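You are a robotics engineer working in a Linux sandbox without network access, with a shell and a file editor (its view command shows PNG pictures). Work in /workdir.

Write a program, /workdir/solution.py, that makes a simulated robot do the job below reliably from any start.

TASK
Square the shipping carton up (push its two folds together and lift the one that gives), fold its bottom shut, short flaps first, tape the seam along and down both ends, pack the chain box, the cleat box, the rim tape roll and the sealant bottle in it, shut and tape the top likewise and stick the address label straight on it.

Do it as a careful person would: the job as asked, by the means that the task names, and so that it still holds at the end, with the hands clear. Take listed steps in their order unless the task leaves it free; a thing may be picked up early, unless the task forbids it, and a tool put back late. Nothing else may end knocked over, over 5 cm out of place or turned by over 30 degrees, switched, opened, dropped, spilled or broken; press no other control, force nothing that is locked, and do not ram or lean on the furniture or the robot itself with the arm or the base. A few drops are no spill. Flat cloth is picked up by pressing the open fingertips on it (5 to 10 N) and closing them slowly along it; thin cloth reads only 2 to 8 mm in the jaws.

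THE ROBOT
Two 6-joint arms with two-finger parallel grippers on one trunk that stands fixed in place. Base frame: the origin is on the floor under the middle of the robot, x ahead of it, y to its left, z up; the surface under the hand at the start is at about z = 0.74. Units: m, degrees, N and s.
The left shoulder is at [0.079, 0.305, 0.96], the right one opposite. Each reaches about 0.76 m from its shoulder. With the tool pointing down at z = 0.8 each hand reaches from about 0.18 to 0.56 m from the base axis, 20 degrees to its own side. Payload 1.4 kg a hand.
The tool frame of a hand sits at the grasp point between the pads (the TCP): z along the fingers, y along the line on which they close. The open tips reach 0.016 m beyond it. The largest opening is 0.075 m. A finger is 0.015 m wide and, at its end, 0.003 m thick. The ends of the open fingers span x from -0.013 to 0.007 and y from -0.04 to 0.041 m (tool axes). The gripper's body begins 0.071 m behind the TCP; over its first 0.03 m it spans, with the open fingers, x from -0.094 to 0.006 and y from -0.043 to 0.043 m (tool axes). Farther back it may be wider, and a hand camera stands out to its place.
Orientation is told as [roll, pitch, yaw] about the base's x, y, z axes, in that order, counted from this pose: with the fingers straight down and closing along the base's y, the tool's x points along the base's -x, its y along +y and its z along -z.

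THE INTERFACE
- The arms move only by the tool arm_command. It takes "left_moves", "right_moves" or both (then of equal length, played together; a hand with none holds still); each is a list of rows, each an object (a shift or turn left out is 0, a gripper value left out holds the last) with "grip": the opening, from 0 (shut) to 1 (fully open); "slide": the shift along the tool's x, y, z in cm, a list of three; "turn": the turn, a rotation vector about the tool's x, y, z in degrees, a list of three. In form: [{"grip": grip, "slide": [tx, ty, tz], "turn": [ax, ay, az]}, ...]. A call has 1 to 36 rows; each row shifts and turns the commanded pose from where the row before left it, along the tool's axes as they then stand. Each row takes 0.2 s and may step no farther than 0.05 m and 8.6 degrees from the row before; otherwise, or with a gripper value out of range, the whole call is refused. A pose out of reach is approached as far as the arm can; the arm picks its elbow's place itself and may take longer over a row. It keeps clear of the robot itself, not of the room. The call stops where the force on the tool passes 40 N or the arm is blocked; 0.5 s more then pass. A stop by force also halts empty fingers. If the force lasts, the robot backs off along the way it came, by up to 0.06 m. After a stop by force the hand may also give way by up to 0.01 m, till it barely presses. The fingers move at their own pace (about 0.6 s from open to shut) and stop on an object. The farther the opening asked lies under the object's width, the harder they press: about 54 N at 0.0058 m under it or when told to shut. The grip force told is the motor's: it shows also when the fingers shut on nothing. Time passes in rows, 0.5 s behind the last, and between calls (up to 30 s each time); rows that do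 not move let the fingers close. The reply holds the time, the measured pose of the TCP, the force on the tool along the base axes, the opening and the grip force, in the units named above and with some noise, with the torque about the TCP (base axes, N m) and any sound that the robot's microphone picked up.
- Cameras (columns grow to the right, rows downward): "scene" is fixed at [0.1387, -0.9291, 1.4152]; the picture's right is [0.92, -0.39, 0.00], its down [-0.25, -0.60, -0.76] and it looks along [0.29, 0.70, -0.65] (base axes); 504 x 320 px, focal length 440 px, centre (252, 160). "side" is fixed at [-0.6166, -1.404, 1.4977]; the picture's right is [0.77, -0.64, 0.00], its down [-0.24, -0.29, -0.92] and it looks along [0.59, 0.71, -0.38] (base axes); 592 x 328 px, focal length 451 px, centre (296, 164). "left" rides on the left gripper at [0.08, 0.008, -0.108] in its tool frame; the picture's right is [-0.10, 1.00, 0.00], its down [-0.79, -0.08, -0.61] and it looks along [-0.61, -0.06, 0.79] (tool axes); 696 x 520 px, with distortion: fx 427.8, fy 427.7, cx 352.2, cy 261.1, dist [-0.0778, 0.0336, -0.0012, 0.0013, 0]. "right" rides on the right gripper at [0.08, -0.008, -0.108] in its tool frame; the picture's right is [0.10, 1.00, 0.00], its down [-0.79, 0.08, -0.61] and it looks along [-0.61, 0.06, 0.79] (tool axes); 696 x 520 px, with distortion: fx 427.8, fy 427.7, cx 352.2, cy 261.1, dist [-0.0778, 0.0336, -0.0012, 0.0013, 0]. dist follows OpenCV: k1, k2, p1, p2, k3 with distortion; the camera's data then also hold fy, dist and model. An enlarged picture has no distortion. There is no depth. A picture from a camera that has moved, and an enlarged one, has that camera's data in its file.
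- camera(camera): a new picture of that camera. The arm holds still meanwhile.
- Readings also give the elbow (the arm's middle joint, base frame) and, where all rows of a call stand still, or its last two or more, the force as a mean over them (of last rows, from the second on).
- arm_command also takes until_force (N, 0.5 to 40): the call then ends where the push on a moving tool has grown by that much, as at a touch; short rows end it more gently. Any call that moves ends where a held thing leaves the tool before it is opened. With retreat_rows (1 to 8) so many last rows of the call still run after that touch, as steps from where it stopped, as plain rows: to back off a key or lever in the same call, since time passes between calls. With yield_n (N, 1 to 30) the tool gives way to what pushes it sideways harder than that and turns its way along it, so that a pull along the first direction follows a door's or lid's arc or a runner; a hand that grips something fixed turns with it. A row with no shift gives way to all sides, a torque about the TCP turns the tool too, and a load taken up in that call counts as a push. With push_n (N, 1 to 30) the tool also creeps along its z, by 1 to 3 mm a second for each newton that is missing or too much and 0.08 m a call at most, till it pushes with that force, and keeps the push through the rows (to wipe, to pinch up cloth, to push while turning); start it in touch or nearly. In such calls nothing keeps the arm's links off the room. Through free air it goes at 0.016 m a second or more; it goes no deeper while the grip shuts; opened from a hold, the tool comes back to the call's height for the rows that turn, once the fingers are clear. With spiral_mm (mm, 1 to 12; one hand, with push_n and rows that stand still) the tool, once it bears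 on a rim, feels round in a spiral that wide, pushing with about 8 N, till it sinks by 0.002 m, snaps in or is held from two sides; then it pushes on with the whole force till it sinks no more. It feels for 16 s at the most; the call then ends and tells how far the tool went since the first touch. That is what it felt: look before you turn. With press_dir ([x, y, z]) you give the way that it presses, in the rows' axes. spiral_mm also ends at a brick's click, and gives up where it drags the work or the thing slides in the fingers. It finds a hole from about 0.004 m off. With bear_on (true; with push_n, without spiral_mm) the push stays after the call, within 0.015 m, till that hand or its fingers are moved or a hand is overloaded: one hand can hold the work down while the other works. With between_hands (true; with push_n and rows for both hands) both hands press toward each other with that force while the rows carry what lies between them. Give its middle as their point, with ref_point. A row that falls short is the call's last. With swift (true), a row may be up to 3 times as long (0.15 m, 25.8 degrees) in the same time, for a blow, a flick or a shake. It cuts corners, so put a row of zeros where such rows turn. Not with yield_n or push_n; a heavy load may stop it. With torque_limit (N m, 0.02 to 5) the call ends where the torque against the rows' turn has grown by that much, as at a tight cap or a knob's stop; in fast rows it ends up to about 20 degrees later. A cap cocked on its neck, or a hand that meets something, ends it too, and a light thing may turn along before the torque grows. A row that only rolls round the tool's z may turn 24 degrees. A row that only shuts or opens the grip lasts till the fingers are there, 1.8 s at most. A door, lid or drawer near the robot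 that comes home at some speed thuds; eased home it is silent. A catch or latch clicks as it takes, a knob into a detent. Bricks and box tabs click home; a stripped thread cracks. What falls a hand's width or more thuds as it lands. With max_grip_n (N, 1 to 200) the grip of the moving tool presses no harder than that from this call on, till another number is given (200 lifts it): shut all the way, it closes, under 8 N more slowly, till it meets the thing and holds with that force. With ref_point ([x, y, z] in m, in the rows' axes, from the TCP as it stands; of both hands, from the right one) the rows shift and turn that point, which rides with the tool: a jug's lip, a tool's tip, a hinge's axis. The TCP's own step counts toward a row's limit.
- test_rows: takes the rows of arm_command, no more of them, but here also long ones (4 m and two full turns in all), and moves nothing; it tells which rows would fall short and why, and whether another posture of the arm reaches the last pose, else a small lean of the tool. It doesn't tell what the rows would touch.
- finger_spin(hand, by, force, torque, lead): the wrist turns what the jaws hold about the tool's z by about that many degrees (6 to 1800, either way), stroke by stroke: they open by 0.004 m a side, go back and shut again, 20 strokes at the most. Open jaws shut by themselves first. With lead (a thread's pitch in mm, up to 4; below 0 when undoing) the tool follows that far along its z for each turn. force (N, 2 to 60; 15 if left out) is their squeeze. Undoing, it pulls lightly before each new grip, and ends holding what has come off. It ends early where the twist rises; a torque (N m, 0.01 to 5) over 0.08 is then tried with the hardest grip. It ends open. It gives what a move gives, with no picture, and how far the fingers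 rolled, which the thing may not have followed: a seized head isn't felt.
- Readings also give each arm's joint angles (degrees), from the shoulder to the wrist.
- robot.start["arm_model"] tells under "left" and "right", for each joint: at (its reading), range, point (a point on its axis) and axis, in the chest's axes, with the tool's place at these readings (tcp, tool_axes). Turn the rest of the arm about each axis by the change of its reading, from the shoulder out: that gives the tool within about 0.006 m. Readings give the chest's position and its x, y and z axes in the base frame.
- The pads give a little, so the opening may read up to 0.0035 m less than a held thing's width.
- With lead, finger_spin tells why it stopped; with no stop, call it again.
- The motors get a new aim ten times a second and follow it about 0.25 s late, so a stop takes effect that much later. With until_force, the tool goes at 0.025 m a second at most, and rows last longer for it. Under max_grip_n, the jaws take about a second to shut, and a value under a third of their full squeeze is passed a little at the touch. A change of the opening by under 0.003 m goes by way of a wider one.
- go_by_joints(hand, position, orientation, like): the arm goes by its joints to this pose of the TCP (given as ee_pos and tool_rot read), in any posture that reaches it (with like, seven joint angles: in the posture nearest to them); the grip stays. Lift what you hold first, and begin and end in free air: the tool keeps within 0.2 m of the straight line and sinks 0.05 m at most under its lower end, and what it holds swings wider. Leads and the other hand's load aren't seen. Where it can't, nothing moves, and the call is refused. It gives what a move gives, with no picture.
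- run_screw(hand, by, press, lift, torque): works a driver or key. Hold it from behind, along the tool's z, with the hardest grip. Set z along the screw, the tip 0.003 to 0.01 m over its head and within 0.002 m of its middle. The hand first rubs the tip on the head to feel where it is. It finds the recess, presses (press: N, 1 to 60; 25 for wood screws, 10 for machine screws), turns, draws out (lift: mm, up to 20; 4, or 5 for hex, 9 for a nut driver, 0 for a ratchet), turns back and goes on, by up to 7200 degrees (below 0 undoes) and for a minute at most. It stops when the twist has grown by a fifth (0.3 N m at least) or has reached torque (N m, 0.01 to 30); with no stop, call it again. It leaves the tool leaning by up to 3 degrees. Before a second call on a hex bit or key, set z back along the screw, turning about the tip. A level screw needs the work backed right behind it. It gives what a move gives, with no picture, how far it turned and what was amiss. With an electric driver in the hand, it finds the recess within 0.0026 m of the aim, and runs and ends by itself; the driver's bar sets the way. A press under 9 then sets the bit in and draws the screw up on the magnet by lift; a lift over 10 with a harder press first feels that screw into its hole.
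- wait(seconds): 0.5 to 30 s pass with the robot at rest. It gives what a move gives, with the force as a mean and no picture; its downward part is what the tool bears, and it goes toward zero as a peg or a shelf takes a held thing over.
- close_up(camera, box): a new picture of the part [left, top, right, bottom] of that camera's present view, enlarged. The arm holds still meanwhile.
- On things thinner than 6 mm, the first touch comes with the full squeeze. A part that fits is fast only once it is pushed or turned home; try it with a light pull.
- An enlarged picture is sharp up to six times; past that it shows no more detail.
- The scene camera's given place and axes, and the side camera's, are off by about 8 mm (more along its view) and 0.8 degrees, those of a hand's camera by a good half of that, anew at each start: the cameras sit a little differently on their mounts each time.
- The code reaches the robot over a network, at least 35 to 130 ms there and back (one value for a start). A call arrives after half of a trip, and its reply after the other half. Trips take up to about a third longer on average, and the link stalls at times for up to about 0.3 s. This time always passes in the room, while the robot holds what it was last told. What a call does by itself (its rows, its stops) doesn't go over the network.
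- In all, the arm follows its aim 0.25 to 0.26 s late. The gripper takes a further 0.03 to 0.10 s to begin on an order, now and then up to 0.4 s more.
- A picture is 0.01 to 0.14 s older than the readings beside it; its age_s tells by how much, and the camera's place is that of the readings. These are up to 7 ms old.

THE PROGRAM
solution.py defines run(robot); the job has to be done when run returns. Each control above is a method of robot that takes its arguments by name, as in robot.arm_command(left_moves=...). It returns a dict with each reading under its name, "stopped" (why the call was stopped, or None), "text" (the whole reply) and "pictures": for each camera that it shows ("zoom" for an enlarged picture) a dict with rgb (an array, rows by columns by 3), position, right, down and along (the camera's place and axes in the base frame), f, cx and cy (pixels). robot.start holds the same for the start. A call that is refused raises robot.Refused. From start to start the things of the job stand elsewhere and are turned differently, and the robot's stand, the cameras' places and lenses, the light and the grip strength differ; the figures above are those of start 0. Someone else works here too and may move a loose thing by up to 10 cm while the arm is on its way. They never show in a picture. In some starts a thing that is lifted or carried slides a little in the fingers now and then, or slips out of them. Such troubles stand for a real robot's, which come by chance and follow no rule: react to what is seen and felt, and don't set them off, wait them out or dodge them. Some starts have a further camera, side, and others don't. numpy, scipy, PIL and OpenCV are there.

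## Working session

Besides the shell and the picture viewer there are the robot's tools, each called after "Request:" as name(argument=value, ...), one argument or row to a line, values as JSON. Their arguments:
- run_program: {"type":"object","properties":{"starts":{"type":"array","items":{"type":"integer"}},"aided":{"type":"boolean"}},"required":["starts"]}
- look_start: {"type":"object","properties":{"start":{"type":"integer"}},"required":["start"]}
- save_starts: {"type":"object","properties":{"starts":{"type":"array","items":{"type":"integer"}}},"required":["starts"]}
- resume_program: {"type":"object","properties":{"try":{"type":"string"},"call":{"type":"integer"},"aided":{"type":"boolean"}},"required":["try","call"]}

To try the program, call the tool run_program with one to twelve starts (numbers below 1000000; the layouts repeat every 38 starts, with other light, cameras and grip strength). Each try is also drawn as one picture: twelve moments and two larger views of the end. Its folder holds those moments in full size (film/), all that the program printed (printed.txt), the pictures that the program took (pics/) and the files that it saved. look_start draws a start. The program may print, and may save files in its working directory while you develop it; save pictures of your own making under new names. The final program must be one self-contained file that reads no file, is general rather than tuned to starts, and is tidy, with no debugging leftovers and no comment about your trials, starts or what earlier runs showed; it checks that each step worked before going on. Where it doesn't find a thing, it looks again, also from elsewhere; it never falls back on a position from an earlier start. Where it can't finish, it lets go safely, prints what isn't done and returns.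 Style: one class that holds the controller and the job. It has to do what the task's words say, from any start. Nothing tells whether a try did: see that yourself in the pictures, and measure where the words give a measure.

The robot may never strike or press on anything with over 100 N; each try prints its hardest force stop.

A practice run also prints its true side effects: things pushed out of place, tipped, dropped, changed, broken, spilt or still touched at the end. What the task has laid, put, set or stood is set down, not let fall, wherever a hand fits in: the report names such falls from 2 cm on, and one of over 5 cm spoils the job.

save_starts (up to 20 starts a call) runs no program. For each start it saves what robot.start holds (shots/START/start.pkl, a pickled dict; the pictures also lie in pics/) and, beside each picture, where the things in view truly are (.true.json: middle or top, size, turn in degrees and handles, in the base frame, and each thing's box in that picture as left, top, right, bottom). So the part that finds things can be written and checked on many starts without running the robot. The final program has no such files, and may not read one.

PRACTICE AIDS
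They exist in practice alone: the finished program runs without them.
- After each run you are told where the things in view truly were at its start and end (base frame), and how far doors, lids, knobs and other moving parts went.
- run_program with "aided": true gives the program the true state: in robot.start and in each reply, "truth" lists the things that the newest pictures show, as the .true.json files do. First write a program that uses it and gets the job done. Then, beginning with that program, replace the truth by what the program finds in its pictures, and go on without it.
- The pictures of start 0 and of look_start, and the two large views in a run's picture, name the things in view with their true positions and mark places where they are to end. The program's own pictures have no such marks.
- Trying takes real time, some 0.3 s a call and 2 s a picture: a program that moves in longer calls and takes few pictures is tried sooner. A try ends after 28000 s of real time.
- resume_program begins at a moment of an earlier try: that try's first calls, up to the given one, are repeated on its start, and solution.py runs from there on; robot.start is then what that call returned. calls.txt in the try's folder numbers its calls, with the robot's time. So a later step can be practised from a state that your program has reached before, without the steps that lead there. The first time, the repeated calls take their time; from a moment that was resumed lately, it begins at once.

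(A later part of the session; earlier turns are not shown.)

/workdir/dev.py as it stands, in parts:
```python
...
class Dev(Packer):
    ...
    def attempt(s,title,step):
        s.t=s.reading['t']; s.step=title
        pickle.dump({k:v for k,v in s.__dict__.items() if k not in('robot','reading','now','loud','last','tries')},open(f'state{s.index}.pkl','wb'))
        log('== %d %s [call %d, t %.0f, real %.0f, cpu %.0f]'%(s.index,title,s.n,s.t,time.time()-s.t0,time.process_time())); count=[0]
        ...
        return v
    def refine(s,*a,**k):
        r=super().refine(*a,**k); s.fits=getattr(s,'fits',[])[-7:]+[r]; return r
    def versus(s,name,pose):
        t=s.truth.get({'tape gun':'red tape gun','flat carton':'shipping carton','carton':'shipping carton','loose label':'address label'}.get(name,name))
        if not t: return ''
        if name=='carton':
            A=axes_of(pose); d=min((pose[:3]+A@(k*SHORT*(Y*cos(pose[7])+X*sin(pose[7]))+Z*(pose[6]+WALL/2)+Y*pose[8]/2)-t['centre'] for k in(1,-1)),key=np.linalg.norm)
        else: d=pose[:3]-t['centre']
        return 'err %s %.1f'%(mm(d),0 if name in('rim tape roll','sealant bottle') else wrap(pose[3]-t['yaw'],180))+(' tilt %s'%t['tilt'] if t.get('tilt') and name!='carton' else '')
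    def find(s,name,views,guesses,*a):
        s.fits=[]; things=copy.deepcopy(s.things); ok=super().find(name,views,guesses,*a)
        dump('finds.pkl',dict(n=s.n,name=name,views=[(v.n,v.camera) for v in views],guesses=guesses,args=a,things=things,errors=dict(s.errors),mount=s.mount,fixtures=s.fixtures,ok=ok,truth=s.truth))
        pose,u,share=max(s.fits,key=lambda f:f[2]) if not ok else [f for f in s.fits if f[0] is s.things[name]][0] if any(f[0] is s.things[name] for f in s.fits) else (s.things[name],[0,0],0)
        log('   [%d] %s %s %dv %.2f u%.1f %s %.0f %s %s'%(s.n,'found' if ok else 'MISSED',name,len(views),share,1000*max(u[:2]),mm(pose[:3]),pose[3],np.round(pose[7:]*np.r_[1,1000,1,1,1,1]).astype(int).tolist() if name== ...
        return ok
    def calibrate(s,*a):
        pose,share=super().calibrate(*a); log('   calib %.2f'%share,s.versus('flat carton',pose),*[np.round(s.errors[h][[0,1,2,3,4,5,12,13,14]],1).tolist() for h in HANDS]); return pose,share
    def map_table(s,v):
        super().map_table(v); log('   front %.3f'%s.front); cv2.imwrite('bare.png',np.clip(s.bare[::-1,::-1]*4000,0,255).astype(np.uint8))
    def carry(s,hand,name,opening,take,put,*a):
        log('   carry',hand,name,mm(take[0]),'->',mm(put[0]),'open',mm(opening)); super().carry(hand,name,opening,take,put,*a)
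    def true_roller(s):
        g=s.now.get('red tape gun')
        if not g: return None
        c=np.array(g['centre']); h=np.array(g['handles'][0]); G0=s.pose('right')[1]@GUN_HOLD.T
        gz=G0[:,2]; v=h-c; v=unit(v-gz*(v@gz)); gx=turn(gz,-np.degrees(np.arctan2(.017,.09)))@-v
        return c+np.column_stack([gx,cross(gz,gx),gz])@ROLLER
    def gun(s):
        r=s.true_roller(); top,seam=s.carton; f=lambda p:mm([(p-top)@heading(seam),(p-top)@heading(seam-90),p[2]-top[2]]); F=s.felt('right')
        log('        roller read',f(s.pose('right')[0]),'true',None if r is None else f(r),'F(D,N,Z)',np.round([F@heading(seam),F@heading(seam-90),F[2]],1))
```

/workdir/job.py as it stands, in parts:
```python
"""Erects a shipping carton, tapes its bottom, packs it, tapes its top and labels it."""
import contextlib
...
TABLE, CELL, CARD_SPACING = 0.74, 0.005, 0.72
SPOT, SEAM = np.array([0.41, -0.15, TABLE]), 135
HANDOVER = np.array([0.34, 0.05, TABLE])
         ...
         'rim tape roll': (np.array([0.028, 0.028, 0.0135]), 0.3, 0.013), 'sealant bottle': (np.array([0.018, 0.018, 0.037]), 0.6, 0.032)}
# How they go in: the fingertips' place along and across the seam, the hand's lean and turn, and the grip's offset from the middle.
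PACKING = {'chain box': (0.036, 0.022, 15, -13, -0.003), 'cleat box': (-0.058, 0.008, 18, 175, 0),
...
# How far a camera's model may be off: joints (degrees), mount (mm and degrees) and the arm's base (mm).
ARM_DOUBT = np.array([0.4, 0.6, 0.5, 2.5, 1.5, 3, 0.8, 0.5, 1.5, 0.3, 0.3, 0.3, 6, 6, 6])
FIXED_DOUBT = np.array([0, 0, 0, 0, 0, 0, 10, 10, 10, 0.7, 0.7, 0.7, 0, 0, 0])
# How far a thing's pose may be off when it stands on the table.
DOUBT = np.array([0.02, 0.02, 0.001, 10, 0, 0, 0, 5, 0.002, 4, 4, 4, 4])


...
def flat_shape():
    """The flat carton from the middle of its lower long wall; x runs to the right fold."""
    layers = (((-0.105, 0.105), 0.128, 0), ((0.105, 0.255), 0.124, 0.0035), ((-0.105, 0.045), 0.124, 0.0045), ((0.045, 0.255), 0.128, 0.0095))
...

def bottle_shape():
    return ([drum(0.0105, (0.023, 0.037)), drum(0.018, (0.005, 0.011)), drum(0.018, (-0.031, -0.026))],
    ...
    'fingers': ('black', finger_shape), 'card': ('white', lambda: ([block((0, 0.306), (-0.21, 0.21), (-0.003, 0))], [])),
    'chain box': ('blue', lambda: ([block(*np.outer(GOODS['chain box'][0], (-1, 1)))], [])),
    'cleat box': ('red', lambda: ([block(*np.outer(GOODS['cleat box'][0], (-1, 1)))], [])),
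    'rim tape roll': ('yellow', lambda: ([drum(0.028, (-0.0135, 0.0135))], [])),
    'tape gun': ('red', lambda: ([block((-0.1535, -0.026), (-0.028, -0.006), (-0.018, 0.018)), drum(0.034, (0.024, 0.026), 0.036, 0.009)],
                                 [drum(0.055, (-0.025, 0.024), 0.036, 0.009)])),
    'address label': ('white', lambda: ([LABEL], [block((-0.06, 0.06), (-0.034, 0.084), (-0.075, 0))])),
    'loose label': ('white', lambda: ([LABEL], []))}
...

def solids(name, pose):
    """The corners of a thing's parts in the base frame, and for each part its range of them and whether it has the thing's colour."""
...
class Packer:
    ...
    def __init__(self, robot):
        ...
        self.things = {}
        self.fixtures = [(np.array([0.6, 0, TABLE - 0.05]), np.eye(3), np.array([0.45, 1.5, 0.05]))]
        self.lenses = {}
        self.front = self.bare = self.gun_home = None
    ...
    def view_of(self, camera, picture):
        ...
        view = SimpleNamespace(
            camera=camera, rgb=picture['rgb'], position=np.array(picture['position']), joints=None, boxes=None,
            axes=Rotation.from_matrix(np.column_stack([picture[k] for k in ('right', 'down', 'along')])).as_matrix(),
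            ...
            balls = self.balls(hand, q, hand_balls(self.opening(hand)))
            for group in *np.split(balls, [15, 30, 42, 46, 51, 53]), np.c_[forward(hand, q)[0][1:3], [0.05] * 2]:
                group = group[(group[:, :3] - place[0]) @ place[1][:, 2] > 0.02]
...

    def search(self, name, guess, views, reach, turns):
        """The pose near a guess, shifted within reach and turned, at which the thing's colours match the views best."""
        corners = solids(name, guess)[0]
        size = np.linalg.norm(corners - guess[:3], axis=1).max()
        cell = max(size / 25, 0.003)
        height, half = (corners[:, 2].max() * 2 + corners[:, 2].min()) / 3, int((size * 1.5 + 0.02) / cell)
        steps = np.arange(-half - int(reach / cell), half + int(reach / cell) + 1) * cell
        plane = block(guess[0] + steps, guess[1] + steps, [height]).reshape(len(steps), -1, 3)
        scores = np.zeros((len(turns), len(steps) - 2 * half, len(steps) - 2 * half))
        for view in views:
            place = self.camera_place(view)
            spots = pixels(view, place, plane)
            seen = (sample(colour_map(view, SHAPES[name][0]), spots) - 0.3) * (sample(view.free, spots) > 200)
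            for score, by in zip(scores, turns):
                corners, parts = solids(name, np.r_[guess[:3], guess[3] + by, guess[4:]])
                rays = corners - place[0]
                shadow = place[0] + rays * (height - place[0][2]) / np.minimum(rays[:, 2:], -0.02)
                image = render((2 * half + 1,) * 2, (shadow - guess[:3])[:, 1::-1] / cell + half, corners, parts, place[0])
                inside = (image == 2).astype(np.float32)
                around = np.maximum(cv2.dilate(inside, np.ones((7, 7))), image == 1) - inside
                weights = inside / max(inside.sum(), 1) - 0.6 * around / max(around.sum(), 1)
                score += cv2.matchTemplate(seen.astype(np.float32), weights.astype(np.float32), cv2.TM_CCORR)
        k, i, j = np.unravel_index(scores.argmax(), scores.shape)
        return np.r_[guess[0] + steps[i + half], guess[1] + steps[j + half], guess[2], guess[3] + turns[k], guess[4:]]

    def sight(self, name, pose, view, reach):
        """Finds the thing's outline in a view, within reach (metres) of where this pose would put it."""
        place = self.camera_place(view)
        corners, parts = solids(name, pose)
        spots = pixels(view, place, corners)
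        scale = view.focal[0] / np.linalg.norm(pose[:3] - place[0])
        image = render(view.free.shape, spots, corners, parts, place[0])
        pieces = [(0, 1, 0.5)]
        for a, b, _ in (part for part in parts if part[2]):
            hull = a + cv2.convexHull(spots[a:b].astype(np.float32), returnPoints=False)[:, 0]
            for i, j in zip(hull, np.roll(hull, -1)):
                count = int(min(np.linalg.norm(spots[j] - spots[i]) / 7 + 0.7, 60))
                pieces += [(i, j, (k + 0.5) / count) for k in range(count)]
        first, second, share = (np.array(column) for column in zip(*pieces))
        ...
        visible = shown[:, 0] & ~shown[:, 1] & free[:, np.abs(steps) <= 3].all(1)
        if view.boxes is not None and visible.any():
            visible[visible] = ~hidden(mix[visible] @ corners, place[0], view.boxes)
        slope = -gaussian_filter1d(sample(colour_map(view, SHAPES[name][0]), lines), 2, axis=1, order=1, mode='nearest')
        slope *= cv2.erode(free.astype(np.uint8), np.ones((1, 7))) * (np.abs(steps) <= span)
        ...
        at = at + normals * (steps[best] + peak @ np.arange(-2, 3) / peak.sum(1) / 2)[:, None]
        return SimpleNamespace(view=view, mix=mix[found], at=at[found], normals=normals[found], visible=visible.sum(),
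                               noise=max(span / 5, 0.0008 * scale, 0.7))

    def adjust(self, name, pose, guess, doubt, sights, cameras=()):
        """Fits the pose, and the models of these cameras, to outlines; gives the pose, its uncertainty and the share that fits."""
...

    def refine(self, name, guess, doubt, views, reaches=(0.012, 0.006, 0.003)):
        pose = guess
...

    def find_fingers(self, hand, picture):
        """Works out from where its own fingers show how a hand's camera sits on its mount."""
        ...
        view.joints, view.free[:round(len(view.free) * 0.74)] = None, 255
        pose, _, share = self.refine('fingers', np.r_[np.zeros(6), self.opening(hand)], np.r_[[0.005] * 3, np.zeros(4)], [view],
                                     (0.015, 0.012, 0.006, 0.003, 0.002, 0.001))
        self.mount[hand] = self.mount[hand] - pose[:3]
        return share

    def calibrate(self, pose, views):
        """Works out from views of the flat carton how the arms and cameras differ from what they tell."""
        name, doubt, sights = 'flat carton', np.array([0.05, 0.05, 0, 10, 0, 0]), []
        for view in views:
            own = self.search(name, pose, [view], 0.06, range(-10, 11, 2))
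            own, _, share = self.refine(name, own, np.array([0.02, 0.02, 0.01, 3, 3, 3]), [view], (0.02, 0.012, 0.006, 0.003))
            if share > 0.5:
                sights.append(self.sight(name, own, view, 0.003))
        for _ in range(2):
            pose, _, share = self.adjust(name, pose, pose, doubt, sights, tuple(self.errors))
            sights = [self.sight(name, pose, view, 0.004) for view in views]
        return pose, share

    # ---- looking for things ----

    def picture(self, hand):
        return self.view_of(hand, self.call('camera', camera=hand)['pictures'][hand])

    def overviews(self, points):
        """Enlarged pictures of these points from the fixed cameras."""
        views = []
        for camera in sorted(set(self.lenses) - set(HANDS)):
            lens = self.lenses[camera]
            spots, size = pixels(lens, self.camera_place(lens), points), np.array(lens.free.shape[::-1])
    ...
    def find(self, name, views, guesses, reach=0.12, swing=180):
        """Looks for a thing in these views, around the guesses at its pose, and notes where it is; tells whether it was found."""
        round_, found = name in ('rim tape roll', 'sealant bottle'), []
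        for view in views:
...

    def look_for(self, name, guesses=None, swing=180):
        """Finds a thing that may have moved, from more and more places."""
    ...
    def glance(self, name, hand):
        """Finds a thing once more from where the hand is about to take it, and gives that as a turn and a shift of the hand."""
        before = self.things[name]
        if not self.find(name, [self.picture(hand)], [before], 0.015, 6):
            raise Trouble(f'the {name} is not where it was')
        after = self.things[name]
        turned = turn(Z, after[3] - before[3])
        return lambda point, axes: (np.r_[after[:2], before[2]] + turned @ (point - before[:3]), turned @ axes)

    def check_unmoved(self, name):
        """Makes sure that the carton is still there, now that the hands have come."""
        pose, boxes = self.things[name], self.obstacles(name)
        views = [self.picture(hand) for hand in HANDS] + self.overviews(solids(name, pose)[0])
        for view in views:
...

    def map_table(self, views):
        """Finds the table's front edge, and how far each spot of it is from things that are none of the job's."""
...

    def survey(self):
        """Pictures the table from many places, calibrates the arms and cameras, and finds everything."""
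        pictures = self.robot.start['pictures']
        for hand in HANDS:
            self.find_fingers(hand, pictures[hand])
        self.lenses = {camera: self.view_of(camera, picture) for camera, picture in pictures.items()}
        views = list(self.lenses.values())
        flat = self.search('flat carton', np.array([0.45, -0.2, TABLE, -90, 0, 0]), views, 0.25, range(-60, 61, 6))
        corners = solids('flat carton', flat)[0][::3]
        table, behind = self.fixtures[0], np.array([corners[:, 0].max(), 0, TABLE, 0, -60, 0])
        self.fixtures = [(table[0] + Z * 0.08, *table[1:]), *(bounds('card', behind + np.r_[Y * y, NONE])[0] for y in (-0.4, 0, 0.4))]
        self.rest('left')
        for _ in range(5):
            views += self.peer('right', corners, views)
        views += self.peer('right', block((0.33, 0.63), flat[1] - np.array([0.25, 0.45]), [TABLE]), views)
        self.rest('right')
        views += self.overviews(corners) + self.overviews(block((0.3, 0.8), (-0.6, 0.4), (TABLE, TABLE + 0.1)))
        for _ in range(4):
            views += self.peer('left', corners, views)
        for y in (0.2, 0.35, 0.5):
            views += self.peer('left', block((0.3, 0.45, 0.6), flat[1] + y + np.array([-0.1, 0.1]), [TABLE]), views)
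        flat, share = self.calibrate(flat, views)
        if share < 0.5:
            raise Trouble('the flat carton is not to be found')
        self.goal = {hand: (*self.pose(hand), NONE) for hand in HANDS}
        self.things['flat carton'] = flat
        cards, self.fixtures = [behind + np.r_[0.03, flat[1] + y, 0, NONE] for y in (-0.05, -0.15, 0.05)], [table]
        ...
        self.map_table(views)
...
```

```bash
cd /workdir && cat > e1.py <<'E'
from ed import *
rep("""ARM_DOUBT = np.array([0.4, 0.6, 0.5, 2.5, 1.5, 3, 0.8, 0.5, 1.5, 0.3, 0.3, 0.3, 6, 6, 6])""",
    """ARM_DOUBT = np.array([0.6, 0.5, 0.5, 2.7, 1.6, 3, 0.8, 0.4, 1.2, 0.3, 0.3, 0.3, 11, 4, 4])""")
rep("""def bottle_shape():""","""def box_shape(name):
    \"\"\"One of the boxes, which have a white stripe along an edge of their top.\"\"\"
    x, y, z = np.outer(GOODS[name][0], (-1, 1))
    stripe = y[0] * 0.82
    return [block(x, (stripe, y[1]), z), block(x, (y[0], y[0] + 0.0003), z)], [block(x, (y[0], stripe), (z[1], z[1] + 0.0003))]


def bottle_shape():""")
rep("""    'chain box': ('blue', lambda: ([block(*np.outer(GOODS['chain box'][0], (-1, 1)))], [])),
    'cleat box': ('red', lambda: ([block(*np.outer(GOODS['cleat box'][0], (-1, 1)))], [])),
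""","""    'chain box': ('blue', lambda: box_shape('chain box')), 'cleat box': ('red', lambda: box_shape('cleat box')),
""")
rep("""            for group in *np.split(balls, [15, 30, 42, 46, 51, 53]), np.c_[forward(hand, q)[0][1:3], [0.05] * 2]:""",
    """            for group in *np.split(balls, [15, 30, 42, 46, 51, 53]), *np.split(pillar(hand, q)[[0, 1, 1, -1]], 2):""")
swap("    def search(self, name","    def sight(self",'''    def search(self, name, guess, views, reach, turns):
        """The pose near a guess, shifted within reach and turned, at which the thing's colours match the views best."""
        corners = solids(name, guess)[0]
        size = np.linalg.norm(corners - guess[:3], axis=1).max()
        cell = max(size / 25, 0.003)
        height, half = (corners[:, 2].max() * 2 + corners[:, 2].min()) / 3, int((size * 1.5 + 0.02) / cell)
        steps = np.arange(-half - int(reach / cell), half + int(reach / cell) + 1) * cell
        plane = block(guess[0] + steps, guess[1] + steps, [height]).reshape(len(steps), -1, 3)
        scores, witnesses = np.zeros((len(turns), len(steps) - 2 * half, len(steps) - 2 * half)), 2
        shapes = [solids(name, np.r_[guess[:3], guess[3] + by, guess[4:]]) for by in turns]
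        for view in views:
            place = self.camera_place(view)
            spots = pixels(view, place, plane)
            free = sample(view.free, spots) > 200
            seen = (sample(colour_map(view, SHAPES[name][0]), spots) - 0.3) * free
            witnesses = witnesses + cv2.blur(free.astype(np.float32), (half, half))[half:-half, half:-half]
            for score, (corners, parts) in zip(scores, shapes if free.any() else []):
                rays = corners - place[0]
                shadow = place[0] + rays * (height - place[0][2]) / np.minimum(rays[:, 2:], -0.02)
                image = render((2 * half + 1,) * 2, (shadow - guess[:3])[:, 1::-1] / cell + half, corners, parts, place[0])
                inside = (image == 2).astype(np.float32)
                around = np.maximum(cv2.dilate(inside, np.ones((7, 7))), image == 1) - inside
                weights = inside / max(inside.sum(), 1) - 0.8 * around / max(around.sum(), 1)
                score += cv2.matchTemplate(seen.astype(np.float32), weights.astype(np.float32), cv2.TM_CCORR)
        k, i, j = np.unravel_index((scores / witnesses).argmax(), scores.shape)
        return np.r_[guess[0] + steps[i + half], guess[1] + steps[j + half], guess[2], guess[3] + turns[k], guess[4:]]

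    def search_card(self, guess, views, reach):
        """The pose near a guess at which the leaning card's foot and sides stand out best."""
        steps = np.arange(-reach, reach, 0.008)
        places, scores = guess[:3] + block(steps, steps, [0]), 0
        for view, (margin, sign) in itertools.product(views, ((-0.008, 1), (0.008, -1))):
            rim = np.vstack([block([-margin], np.linspace(-0.2, 0.2, 12), [0]), block(np.arange(0.02, 0.16, 0.02), (0.21 + margin, -0.21 - margin), [0])])
            spots = pixels(view, self.camera_place(view), places[:, None] + rim @ axes_of(guess).T)
            scores = scores + sign * ((sample(colour_map(view, 'white'), spots) - 0.5) * (sample(view.free, spots) > 200)).sum(1)
        return np.r_[places[scores.argmax()], guess[3:]]

''')
rep("""        return SimpleNamespace(view=view, mix=mix[found], at=at[found], normals=normals[found], visible=visible.sum(),
                               noise=max(span / 5, 0.0008 * scale, 0.7))""",
"""        return SimpleNamespace(view=view, place=place, mix=mix[found], at=at[found], normals=normals[found], visible=visible.sum(),
                               noise=max(span / 5, 0.001 * scale, 0.7))""")
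swap("    def adjust(self, name","    def find_fingers",'''    def adjust(self, fits, cameras=()):
        """Fits the poses of things, and the models of these cameras, to the outlines seen; notes how sure and how good each fit is."""
        def misses(values):
            *poses, rest = np.split(values, ends)
            errors = dict(zip(cameras, rest.reshape(-1, 15)))
            places = {key: self.camera_place(view, errors[view.camera]) for key, view in views.items() if view.camera in errors}
            shapes = [solids(fit.name, pose)[0] for fit, pose in zip(fits, poses)]
            return [np.concatenate([NONE[:0], *(((pixels(s.view, places.get(id(s.view), s.place), s.mix @ corners) - s.at) * s.normals).sum(1)
                                                / s.noise for s in fit.sights if len(s.at))]) for fit, corners in zip(fits, shapes)]

        views, ends = {id(s.view): s.view for fit in fits for s in fit.sights}, np.cumsum([len(fit.pose) for fit in fits])
        values = np.concatenate([fit.pose for fit in fits] + [self.errors[camera] for camera in cameras])
        usual = np.concatenate([fit.guess for fit in fits] + [np.zeros(15 * len(cameras))])
        spread = np.concatenate([fit.doubt for fit in fits] + [ARM_DOUBT if camera in HANDS else FIXED_DOUBT for camera in cameras])
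        units = np.diag(spread)[spread > 0]
        for lenience in (30, 8, 3, 1.5) if cameras and len(fits) == 1 else (3, 1.5):
            miss = np.concatenate(misses(values))
            slopes = np.array([np.concatenate(misses(values + 0.001 * u)) - miss for u in units]) / 0.001
            weights = 0.25 / (1 + (miss / lenience) ** 2) ** 2
            spreads = np.linalg.inv(slopes * weights @ slopes.T + np.eye(len(units)))
            values = values - spreads @ (slopes @ (weights * miss) + (values - usual)[spread > 0] / spread[spread > 0]) @ units
        self.errors.update(zip(cameras, values[ends[-1]:].reshape(-1, 15)))
        for fit, pose, unsure, miss in zip(fits, np.split(values, ends), np.split(np.diag(units.T @ spreads @ units) ** 0.5, ends), misses(values)):
            fit.pose, fit.unsure, fit.visible = pose, max(unsure[:2]), sum(s.visible for s in fit.sights)
            fit.share = (np.abs(miss) < 3).sum() / max(fit.visible, 12)

    def look_again(self, fit, views, reach):
        boxes = self.obstacles(fit.name) if fit.name != 'fingers' else None
        fit.sights = [self.sight(fit.name, fit.pose, view, reach, boxes) for view in views]

    def refine(self, name, guess, doubt, views, reaches=(0.012, 0.006, 0.004)):
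        fit = SimpleNamespace(name=name, pose=guess, guess=guess, doubt=doubt)
        for reach in reaches:
            self.look_again(fit, views, reach)
            self.adjust([fit])
        return fit

''')
rep("""    def sight(self, name, pose, view, reach):
        \"\"\"Finds the thing's outline in a view, within reach (metres) of where this pose would put it.\"\"\"""",
"""    def sight(self, name, pose, view, reach, boxes):
        \"\"\"Finds the thing's outline in a view, within reach (metres) of where this pose would put it and not behind the boxes.\"\"\"""")
rep("""        if view.boxes is not None and visible.any():
            visible[visible] = ~hidden(mix[visible] @ corners, place[0], view.boxes)
""","""        if boxes and visible.any():
            visible[visible] = ~hidden(mix[visible] @ corners, place[0], boxes)
        if not visible.any():
            return SimpleNamespace(view=view, at=[], visible=0)
""")
rep("joints=None, boxes=None,","joints=None,")
rep("""        pose, _, share = self.refine('fingers', np.r_[np.zeros(6), self.opening(hand)], np.r_[[0.005] * 3, np.zeros(4)], [view],
                                     (0.015, 0.012, 0.006, 0.003, 0.002, 0.001))
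        self.mount[hand] = self.mount[hand] - pose[:3]
        return share
""","""        fit = self.refine('fingers', np.r_[np.zeros(6), self.opening(hand)], np.r_[[0.005] * 3, np.zeros(4)], [view],
                          (0.015, 0.012, 0.006, 0.003, 0.002, 0.001))
        self.mount[hand] = -fit.pose[:3]
""")
swap("    def calibrate(self, pose","    # ---- looking for things",'''    def calibrate(self, pose, views):
        """Works out from views of the flat carton how the arms and cameras differ from what they tell."""
        flat = SimpleNamespace(name='flat carton', pose=pose, guess=pose, doubt=np.array([0.05, 0.05, 0, 10, 0, 0]), sights=[])
        for view in views:
            own = self.search(flat.name, pose, [view], 0.06, range(-10, 11, 2))
            own = self.refine(flat.name, own, np.array([0.02, 0.02, 0.01, 3, 3, 3]), [view], (0.02, 0.012, 0.006, 0.003))
            flat.sights += own.sights * bool(own.share > 0.55)
        self.adjust([flat], tuple(self.errors))
        self.look_again(flat, views, 0.005)
        self.adjust([flat], tuple(self.errors))
        return flat

    def recalibrate(self, views):
        """Makes the models of the arms and cameras agree on all things in these views."""
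        fits = [SimpleNamespace(name=name, pose=pose, guess=pose, doubt=doubt_of(name, pose)) for name, pose in self.things.items()]
        for reach in (0.008, 0.005, 0.004):
            for fit in fits:
                self.look_again(fit, views, reach)
            self.adjust(fits, tuple(self.errors))
        self.things = {fit.name: fit.pose for fit in fits}
        self.goal = {hand: (*self.pose(hand), NONE) for hand in HANDS}

''')
rep("""def solids(name, pose):""","""def doubt_of(name, pose):
    \"\"\"How far the pose of a thing that stands on the table may be off; a round one has no yaw to be found.\"\"\"
    doubt = np.array([0.02, 0.02, 0.0005, 10, 0, 0, 0, 5, 0.002, 4, 4, 4, 4])[:len(pose)]
    doubt[3] *= name not in ROUND or pose[4] != 0
    return doubt


def solids(name, pose):""")
rep("""# How far a thing's pose may be off when it stands on the table.
DOUBT = np.array([0.02, 0.02, 0.001, 10, 0, 0, 0, 5, 0.002, 4, 4, 4, 4])
""","")
rep("""# How they go in:""","""ROUND = ('rim tape roll', 'sealant bottle')
# How they go in:""")
swap("        round_, found = name in","    def look_for",'''        fits = []
        for guess in guesses:
            doubt = doubt_of(name, guess)
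            if name == 'card':
                searched = self.search_card(guess, views, reach)
            else:
                searched = self.search(name, guess, views, reach, range(-swing, swing + 1, 6) if doubt[3] else [0])
                searched = self.search(name, searched, views, 0.04, range(-6, 7, 3) if doubt[3] else [0])
            starts = [guess, searched] + [searched + np.r_[NONE, 180, 0, 0]] * (swing >= 90) if name.endswith('box') else [guess, searched]
            fits += [self.refine(name, start, doubt, views) for start in starts]
        best = max(fits, key=lambda fit: fit.share - (fit.unsure > 0.003))
        if best.share < 0.55 or best.unsure > 0.003:
            return False
        self.things[name] = best.pose
        return True

''')
swap("        before = self.things[name]\n","        turned = turn(Z, after",'''        before = self.things[name]
        fit = self.refine(name, before, doubt_of(name, before) / 4, [self.picture(hand)])
        if fit.share < 0.5 and fit.visible > 15:
            raise Trouble(f'the {name} is not where it was')
        after = self.things[name] = fit.pose
''')
swap("        pose, boxes = self.things[name], self.obstacles(name)\n        views = [self.picture","            raise Trouble(f'the {name} is not where it was')\n\n    def map",'''        pose = self.things[name]
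        fit = self.refine(name, pose, doubt_of(name, pose) / 3, [self.picture(hand) for hand in HANDS] + self.overviews(solids(name, pose)[0]))
        if fit.share < 0.4 or np.linalg.norm(fit.pose[:2] - pose[:2]) > 0.008:
''')
swap("    def survey(self):","    # ---- the carton",'''    def survey(self):
        """Pictures the table from many places, calibrates the arms and cameras, and finds everything."""
        if not self.lenses:
            for hand in HANDS:
                self.find_fingers(hand, self.robot.start['pictures'][hand])
            self.lenses = {camera: self.view_of(camera, picture) for camera, picture in self.robot.start['pictures'].items()}
        self.things, self.fixtures, views = {}, [TABLE_TOP], list(self.lenses.values())
        flat = self.search('flat carton', np.array([0.45, -0.2, TABLE, -90, 0, 0]), views, 0.25, range(-60, 61, 6))
        corners = solids('flat carton', flat)[0][::3]
        card = np.array([corners[:, 0].max(), flat[1] - 0.05, TABLE, 0, -60, 0])
        self.fixtures = [(TABLE_TOP[0] + Z * 0.08, *TABLE_TOP[1:]), *(bounds('card', card + np.r_[Y * y, NONE])[0] for y in (-0.2, 0.2, 0.6))]
        self.rest('left')
        for _ in range(5):
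            views += self.peer('right', corners, views)
        for _ in range(2):
            views += self.peer('right', block((0.33, 0.63), flat[1] - np.array([0.25, 0.45]), [TABLE]), views)
        self.rest('right')
        views += self.overviews(corners) + self.overviews(block((0.3, 0.8), (-0.6, 0.4), (TABLE, TABLE + 0.1)))
        for _ in range(4):
            views += self.peer('left', corners, views)
        for y in (0.2, 0.3, 0.4, 0.5):
            views += self.peer('left', block((0.3, 0.45, 0.6), flat[1] + y + np.array([-0.1, 0.1]), [TABLE]), views)
        self.fixtures = [TABLE_TOP]
        fit = self.calibrate(flat, views)
        if fit.share < 0.5:
            raise Trouble('the flat carton is not to be found')
        self.things['flat carton'], self.goal = fit.pose, {hand: (*self.pose(hand), NONE) for hand in HANDS}
        guesses = {'card': (card + np.r_[0.04, np.zeros(5)], 0.2, 0), 'tape gun': ([0.48, flat[1] - 0.4, TABLE + 0.029, 0, 0, 0], 0.2, 180),
                   'address label': ([0.55, flat[1] + 0.3, TABLE + 0.075, -90, 0, 0], 0.22, 60),
                   **{name: ([0.45, flat[1] + 0.3, TABLE + half[2], 0, 0, 0], 0.26, 90) for name, (half, _, _) in GOODS.items()}}
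        for name, (guess, reach, swing) in guesses.items():
            if not self.find(name, views, [np.array(guess)], reach, swing):
                self.look_for(name, [np.array(guess)], swing)
        self.recalibrate(views)
        self.fixtures += bounds('card', self.things['card'] + np.r_[Y * CARD_SPACING, NONE])
        self.map_table(views)

''')
rep("""        self.fixtures = [(np.array([0.6, 0, TABLE - 0.05]), np.eye(3), np.array([0.45, 1.5, 0.05]))]
""","""        self.fixtures = [TABLE_TOP]
""")
rep("""SPOT, SEAM =""","""TABLE_TOP = np.array([0.6, 0, TABLE - 0.05]), np.eye(3), np.array([0.45, 1.5, 0.05])
SPOT, SEAM =""")
save()
E
python3 e1.py && python3 - <<'E'
s=open('/workdir/off.py').read()
s=s.replace("for p in P.sight(name,pose,view,.003).at","for p in P.sight(name,pose,view,.004,P.obstacles(name)).at")
s=s.replace("s=P.sight(name,pose,view,.003)\n        for p in T(s.at)","s=P.sight(name,pose,view,.004,P.obstacles(name))\n        for p in (T(s.at) if len(s.at) else [])")
s=s.replace("        for v in f['v']: v.boxes=P.obstacles(f['name'])\n","")
open('/workdir/off.py','w').write(s)
s=open('/workdir/dev.py').read()
i=s.index("    def refine(s"); j=s.index("    def map_table")
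s=s[:i]+'''    def refine(s,*a,**k):
        r=super().refine(*a,**k); s.fits=getattr(s,'fits',[])[-11:]+[r]
        f=sys._getframe(1).f_code.co_name
        if f in('glance','check_unmoved','check'):
            s.note(a[0],a[3],[a[1]],()); s.show(f,r,len(a[3]))
        return r
    offset=NONE
    def versus(s,name,pose):
        t=s.truth.get({'tape gun':'red tape gun','flat carton':'shipping carton','carton':'shipping carton','loose label':'address label'}.get(name,name))
        if not t: return ''
        if name=='carton':
            A=axes_of(pose); d=min((pose[:3]+A@(k*SHORT*(Y*cos(pose[7])+X*sin(pose[7]))+Z*(pose[6]+WALL/2)+Y*pose[8]/2)-t['centre'] for k in(1,-1)),key=np.linalg.norm)
        else: d=pose[:3]-t['centre']
        return 'err %s %.1f'%(mm(d-s.offset),0 if name in ROUND else wrap(pose[3]-t['yaw'],180))+(' tilt %s'%t['tilt'] if t.get('tilt') and name!='carton' else '')
    def note(s,name,views,guesses,a):
        dump('finds.pkl',dict(n=s.n,name=name,views=[(v.n,v.camera) for v in views],guesses=guesses,args=a,things=copy.deepcopy(s.things),errors=dict(s.errors),mount=s.mount,fixtures=s.fixtures,truth=s.truth))
    def show(s,tag,f,n):
        pose=f.pose
        log(('   [%d] %s %s %dv %.2f/%d u%.1f %s %.0f %s %s'%(s.n,tag,f.name,n,f.share,f.visible,1000*f.unsure,mm(pose[:3]),pose[3],np.round(pose[7:]*np.r_[1,1000,1,1,1,1]).astype(int).tolist() if f.name=='carton' else '',s.versus(f.name,pose))).replace(', ',' '))
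    def find(s,name,views,guesses,*a):
        s.fits=[]; s.note(name,views,guesses,a); ok=super().find(name,views,guesses,*a)
        s.show('found' if ok else 'MISSED',max(s.fits,key=lambda f:f.share-(f.unsure>.003)),len(views)); s.fits=[]
        return ok
    def calibrate(s,*a):
        f=super().calibrate(*a); s.show('calib',f,len(a[1])); return f
    def recalibrate(s,*a):
        super().recalibrate(*a)
        if 'shipping carton' in s.truth: s.offset=(s.things['flat carton'][:3]-s.truth['shipping carton']['centre'])*[1,1,0]
        log('   recalib',mm(s.offset),*[np.round(s.errors[h][[0,1,2,3,4,5,12,13,14]],1).tolist() for h in HANDS]); log('   ',*[k.split()[-2 if 'box' in k else -1]+s.versus(k,p)[3:].replace(', ',' ') for k,p in s.things.items()])
'''+s[j:]
s=s.replace("if k not in('robot','reading','now','loud','last','tries')","if k not in('robot','reading','now','loud','last','tries','fits')")
open('/workdir/dev.py','w').write(s)
E
cat > tmp/surv.py <<'E'
from off import *
import job
def survey(run):
    R=Rec(run); P=R.P; f=R.finds[0]; T=f['truth']; P.mount=dict(f['mount']); P.errors={c:np.zeros(15) for c in R.start['pictures']}; P.things={}
    views=[R.view(0,c) for c in R.start['pictures']]+[R.view(*v) for v in f['views'] if v[0]]
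    flat=P.search('flat carton',np.array([0.45,-0.2,TABLE,-90,0,0]),views[:len(P.errors)],0.25,range(-60,61,6)); t=time.process_time()
    fit=P.calibrate(flat,views); P.things['flat carton']=fit.pose; corners=solids('flat carton',flat)[0][::3]
    card=np.array([corners[:,0].max(),flat[1]-0.05,TABLE,0,-60,0])
    guesses={'card':(card+np.r_[0.04,np.zeros(5)],0.2,0),'tape gun':([0.48,flat[1]-0.4,TABLE+0.029,0,0,0],0.2,180),'address label':([0.55,flat[1]+0.3,TABLE+0.075,-90,0,0],0.22,60),**{n:([0.45,flat[1]+0.3,TABLE+h[2],0,0,0],0.26,90) for n,(h,_,_) in GOODS.items()}}
    def errs():
        off=(P.things['flat carton'][:3]-T['shipping carton']['centre'])*[1,1,0]; out='%s '%mm(off[:2])
        for k,p in P.things.items():
            if k in('card','flat carton'): continue
            tp=tpose(f,k); out+=' %s %s%.0f'%(k[:4],mm(p[:3]-tp[:3]-off),wrap(p[3]-tp[3]) if k not in ROUND else 0)
        return out.replace(', ',' ')+' card %s'%(mm(P.things['card'][:2]-off[:2]) if 'card' in P.things else None)
    ref=P.refine; fits=[]
    P.refine=lambda *a:(fits.append(ref(*a)),fits[-1])[1]
    s='%s calib %.2f (%.0fs)'%(run,fit.share,time.process_time()-t)
    for name,(g,reach,swing) in guesses.items():
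        fits.clear(); ok=P.find(name,views,[np.array(g)],reach,swing); s+=' %s%s'%(name[:4],['%.2f'%x.share for x in fits]).replace("'",'')+'' if ok else ' MISSED %s%s'%(name,['%.2f'%x.share for x in fits])
    print(s,'(%.0fs)'%(time.process_time()-t)); print('   ',errs()); P.recalibrate(views); print('   ',errs(),'(%.0fs)'%(time.process_time()-t)); return R,views,f
mm=lambda v:np.round(np.asarray(v)*1000).astype(int).tolist()
if __name__=='__main__':
    for run in sys.argv[1:]: survey(run)
E
./py tmp/surv.py 065_start{0,12,23} > tmp/o1 2>&1 & ./py tmp/surv.py 065_start{29,37,9} > tmp/o2 2>&1; wait; cat tmp/o1 tmp/o2
```

```text
Traceback (most recent call last):
  File "/workdir/tmp/surv.py", line 24, in <module>
    for run in sys.argv[1:]: survey(run)
                             ~~~~~~^^^^^
  File "/workdir/tmp/surv.py", line 20, in survey
    fits.clear(); ok=P.find(name,views,[np.array(g)],reach,swing); s+=' %s%s'%(name[:4],['%.2f'%x.share for x in fits]).replace("'",'')+'' if ok else ' MISSED %s%s'%(name,['%.2f'%x.share for x in fits])
                                                                              ^^^^^^^^^^^^^^^^^^^^^^^^^^^^^^^^^^^^^^^^^^^^^^^^^
AttributeError: 'tuple' object has no attribute 'replace'
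Traceback (most recent call last):
  File "/workdir/tmp/surv.py", line 24, in <module>
    for run in sys.argv[1:]: survey(run)
                             ~~~~~~^^^^^
  File "/workdir/tmp/surv.py", line 20, in survey
    fits.clear(); ok=P.find(name,views,[np.array(g)],reach,swing); s+=' %s%s'%(name[:4],['%.2f'%x.share for x in fits]).replace("'",'')+'' if ok else ' MISSED %s%s'%(name,['%.2f'%x.share for x in fits])
                                                                              ^^^^^^^^^^^^^^^^^^^^^^^^^^^^^^^^^^^^^^^^^^^^^^^^^
AttributeError: 'tuple' object has no attribute 'replace'
```

```bash
cd /workdir && python3 - <<'E'
s=open('tmp/surv.py').read()
i=s.index("s+=' %s%s'%(name[:4]"); j=s.index("\n",i)
s=s[:i]+"s+=' '+('' if ok else 'MISSED ')+name[:4]+' '+'/'.join('%.0f'%(100*x.share) for x in fits)"+s[j:]
open('tmp/surv.py','w').write(s)
E
./py tmp/surv.py 065_start{0,12,23} > tmp/o1 2>&1 & ./py tmp/surv.py 065_start{29,37,9} > tmp/o2 2>&1; wait; cat tmp/o1 tmp/o2
```

```text
065_start0 calib 0.96 (2s) card 29/87 tape 12/84 addr 7/93 chai 0/63/59 clea 0/85/75 rim  0/92 seal 0/89 (10s)
    [-11 2]  tape [2 1 -1]3 addr [2 -1 0]-0 chai [3 -1 1]1 clea [3 -1 0]0 rim  [0 -1 1]0 seal [1 -2 0]0 card [625, -287]
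    [-9 2]  tape [2 1 -1]2 addr [1 0 -1]0 chai [0 -1 1]-0 clea [1 -1 1]0 rim  [0 -1 1]0 seal [1 -2 -1]0 card [625, -287] (16s)
065_start12 calib 0.88 (3s) card 44/78 tape 12/84 addr 14/95 chai 0/77/50 clea 9/95/76 rim  0/91 seal 0/84 (12s)
    [-10 0]  tape [0 3 -1]2 addr [3 -5 0]0 chai [5 -3 0]-1 clea [4 -1 0]-0 rim  [1 -2 0]0 seal [2 -1 -1]0 card [624, -256]
    [-9 -1]  tape [1 1 -1]1 addr [4 -1 -1]-0 chai [3 -1 0]-0 clea [3 0 0]-1 rim  [2 -1 0]0 seal [2 0 -1]0 card [625, -255] (18s)
065_start23 calib 0.97 (3s) card 31/92 tape 5/85 addr 12/82 chai 3/67/65 clea 0/81/70 rim  0/98 seal 0/76 (15s)
    [-8 -5]  tape [-2 2 0]2 addr [0 -2 -1]1 chai [1 -1 -1]-1 clea [3 1 1]-1 rim  [0 -2 0]0 seal [2 2 0]0 card [631, -192]
    [-12 -3]  tape [1 1 1]3 addr [0 -1 -2]0 chai [1 0 -1]0 clea [2 1 1]-1 rim  [0 -1 -1]0 seal [2 0 0]0 card [632, -191] (23s)
065_start29 calib 0.96 (2s) card 83/83 tape 11/79 addr 7/74 chai 7/51/90 clea 0/71/67 rim  0/100 seal 0/76 (11s)
    [2 -5]  tape [0 1 0]0 addr [-2 -2 -1]-1 chai [0 3 -1]-1 clea [0 -2 -1]0 rim  [-1 1 0]0 seal [1 -1 -1]0 card [733, -229]
    [4 -3]  tape [2 1 0]0 addr [0 1 -2]-0 chai [0 2 -2]0 clea [1 -1 -1]1 rim  [0 2 -1]0 seal [1 0 -1]0 card [733, -229] (17s)
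065_start37 calib 0.96 (3s) card 47/86 tape 76/77 addr 38/89 chai 3/77/63 clea 0/60/84 rim  0/97 seal 0/85 (16s)
    [-14 -2]  tape [1 1 0]3 addr [-1 3 -1]0 chai [1 3 -2]-0 clea [1 0 0]-0 rim  [-1 0 0]0 seal [4 4 0]0 card [682, -239]
    [-13 0]  tape [1 2 0]3 addr [0 2 -2]0 chai [1 2 -2]1 clea [0 0 0]0 rim  [0 0 0]0 seal [1 2 1]0 card [682, -239] (22s)
065_start9 calib 0.96 (2s) MISSED card 10/43 tape 1/85 addr 10/94 chai 7/77/51 clea 13/85/88 rim  0/98 seal 0/87 (11s)
    [-3 1]  tape [3 1 -1]2 addr [0 0 -2]0 chai [1 1 -1]0 clea [2 2 -1]1 rim  [1 0 0]0 seal [2 0 -1]0 card None
    [-3 1]  tape [3 0 -1]2 addr [1 0 -2]1 chai [0 1 -1]1 clea [1 1 -1]1 rim  [1 0 0]0 seal [2 -1 -1]0 card None (16s)
```

```bash
cd /workdir && cat > tmp/shape.py <<'E'
from surv import *
import io,contextlib
S=[]
for st in (0,12,23,29,37,9):
    with contextlib.redirect_stdout(io.StringIO()): R,views,f=survey('065_start%d'%st)
    P=R.P; off=(P.things['flat carton'][:3]-f['truth']['shipping carton']['centre'])*[1,1,0]
    S.append((P,views,f,off))
    if st==9:
        g=np.array([.68,-.29,TABLE,0,-60,0]); s=P.search_card(g,views,.2); print('card',s,P.refine('card',s,doubt_of('card',s),views).pose); print(P.refine('card',g+np.r_[off,0,0,0],doubt_of('card',s),views).share)
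        sheet([draw(P,v,[('card',s)],.42) for v in views[:12]],4)
def box(n):
    def f(sx,sy,sz,st):
        x,y,z=np.outer([sx,sy,sz],(-1,1)); return [block(x,(y[0]+st,y[1]),z),block(x,(y[0],y[0]+.0003),z)],[block(x,(y[0],y[0]+st),(z[1],z[1]+.0003))]
    return f,[*GOODS[n][0],.0045]
M={'tape gun':(lambda x0,x1,y0,y1,z0,z1,r,hz,hx,hy:([block((x0,x1),(y0,y1),(z0,z1)),drum(r,(hz-.002,hz),hx,hy)],[drum(.055,(-.025,hz-.002),hx,hy)]),[-.1535,-.026,-.028,-.006,-.018,.018,.034,.026,.036,.009]),
'sealant bottle':(lambda r,c0,c1,R,a0,a1,b0,b1:([drum(r,(c0,c1)),drum(R,(a0,a1)),drum(R,(b0,b1))],[drum(R,(-.037,b0)),drum(R,(b1,a0)),np.vstack([drum(R,(a1,.015)),drum(.011,[c0])])]),[.0105,.023,.037,.018,.005,.011,-.031,-.026]),
'chain box':box('chain box'),'cleat box':box('cleat box'),'rim tape roll':(lambda r,a,b:([drum(r,(a,b))],[]),[.028,-.0135,.0135])}
for name,(fn,x0) in M.items():
    SHAPES[name]=(SHAPES[name][0],fn); out=[]
    for P,views,f,off in S:
        found=P.things.pop(name); tp=tpose(f,name); tp[:3]+=off
        if name!='tape gun': tp=found.copy(); tp[2]=tpose(f,name)[2]
        g=np.r_[tp,x0]; d=np.r_[[.002*(name!='tape gun')]*2,0,0,0,0,[.003]*len(x0)]
        r=P.refine(name,g,d,views,(.005,.004,.003)); out.append(r.pose[6:]*1000); print('  ',name,'%.2f'%r.share,np.round(r.pose[6:]*1000,1),round(tp[3]),tpose(f,name)[3])
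    print(name,np.round(np.median(out,0),1))
E
./py tmp/shape.py
```

```text
card [  0.656  -0.29    0.74    0.    -60.      0.   ] [  0.641   -0.2869   0.7412  -5.6259 -60.       0.    ]
0.24066390041493776
   tape gun 0.96 [-149.9  -22.2  -28.8   -9.7  -14.7   15.1   35.2   24.3   38.3   10.2] 10 10.0
   tape gun 0.98 [-151.8  -23.7  -27.7   -7.3  -13.3   16.5   35.5   26.    36.4   10.2] 10 10.0
   tape gun 0.96 [-151.5  -24.   -26.5   -8.1  -13.3   17.5   35.2   26.8   36.    10.4] 10 10.0
   tape gun 0.97 [-153.5  -24.7  -27.7   -7.   -12.2   17.    35.7   27.2   35.7   10.8] 10 10.0
   tape gun 0.97 [-150.8  -22.7  -24.8   -7.2  -14.9   15.6   35.6   25.8   36.3   11.2] 10 10.0
   tape gun 0.97 [-149.8  -22.5  -27.1   -9.   -14.4   15.5   34.8   25.4   37.8   10.2] 10 10.0
tape gun [-151.2  -23.2  -27.4   -7.7  -13.9   16.    35.4   25.9   36.4   10.3]
   sealant bottle 0.97 [ 10.   25.5  36.6  18.4   2.6   8.  -30.1 -26. ] 0 27.0
   sealant bottle 0.95 [  9.6  24.4  36.2  18.3   2.   10.3 -30.9 -28.9] 0 -2.0
   sealant bottle 0.96 [  9.8  26.2  37.8  18.8   5.    9.5 -28.5 -24.1] 0 -79.0
   sealant bottle 0.95 [  9.9  24.5  36.   18.7   2.4   9.  -30.2 -26.2] 0 73.0
   sealant bottle 0.96 [  9.8  27.2  38.6  18.1   4.5  11.3 -28.2 -26. ] 0 -115.0
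   sealant bottle 0.96 [  9.8  25.4  37.   18.2   3.   11.4 -30.1 -28.3] 0 171.0
sealant bottle [  9.8  25.4  36.8  18.3   2.8   9.9 -30.1 -26.1]
   chain box 0.83 [52.6 23.  12.9  2.4] 1 1.0
   chain box 0.99 [52.4 24.  13.   3.6] 92 92.0
   chain box 0.94 [51.7 24.6 11.7  4.5] 17 17.0
   chain box 0.98 [52.  24.  12.4  3.9] 108 108.0
   chain box 0.85 [51.  24.3 12.6  5.1] -12 -13.0
   chain box 0.92 [53.  23.2 12.5  3.3] 81 80.0
chain box [52.2 24.  12.5  3.8]
   cleat box 0.90 [35.4 21.5 11.   1.4] 8 8.0
   cleat box 1.00 [34.8 21.7 11.8  3.7] 17 18.0
   cleat box 0.93 [35.  22.1 11.4  4.4] 87 88.0
   cleat box 0.84 [34.7 23.1 11.   5.7] -17 -18.0
   cleat box 0.98 [34.8 22.1 11.6  4.5] 186 -174.0
   cleat box 0.98 [35.2 23.4 10.4  3.7] 217 -144.0
cleat box [34.9 22.1 11.2  4. ]
   rim tape roll 0.98 [ 27.8 -12.3  13.5] 0 -106.0
   rim tape roll 0.98 [ 27.1 -13.4  13.5] 0 39.0
   rim tape roll 0.99 [ 27.5 -14.4  12.8] 0 -80.0
   rim tape roll 1.00 [ 27.1 -15.2  12.4] 0 -148.0
   rim tape roll 1.00 [ 27.5 -15.4  14.7] 0 -8.0
   rim tape roll 0.99 [ 27.4 -13.3  14.4] 0 89.0
rim tape roll [ 27.4 -13.9  13.5]
```

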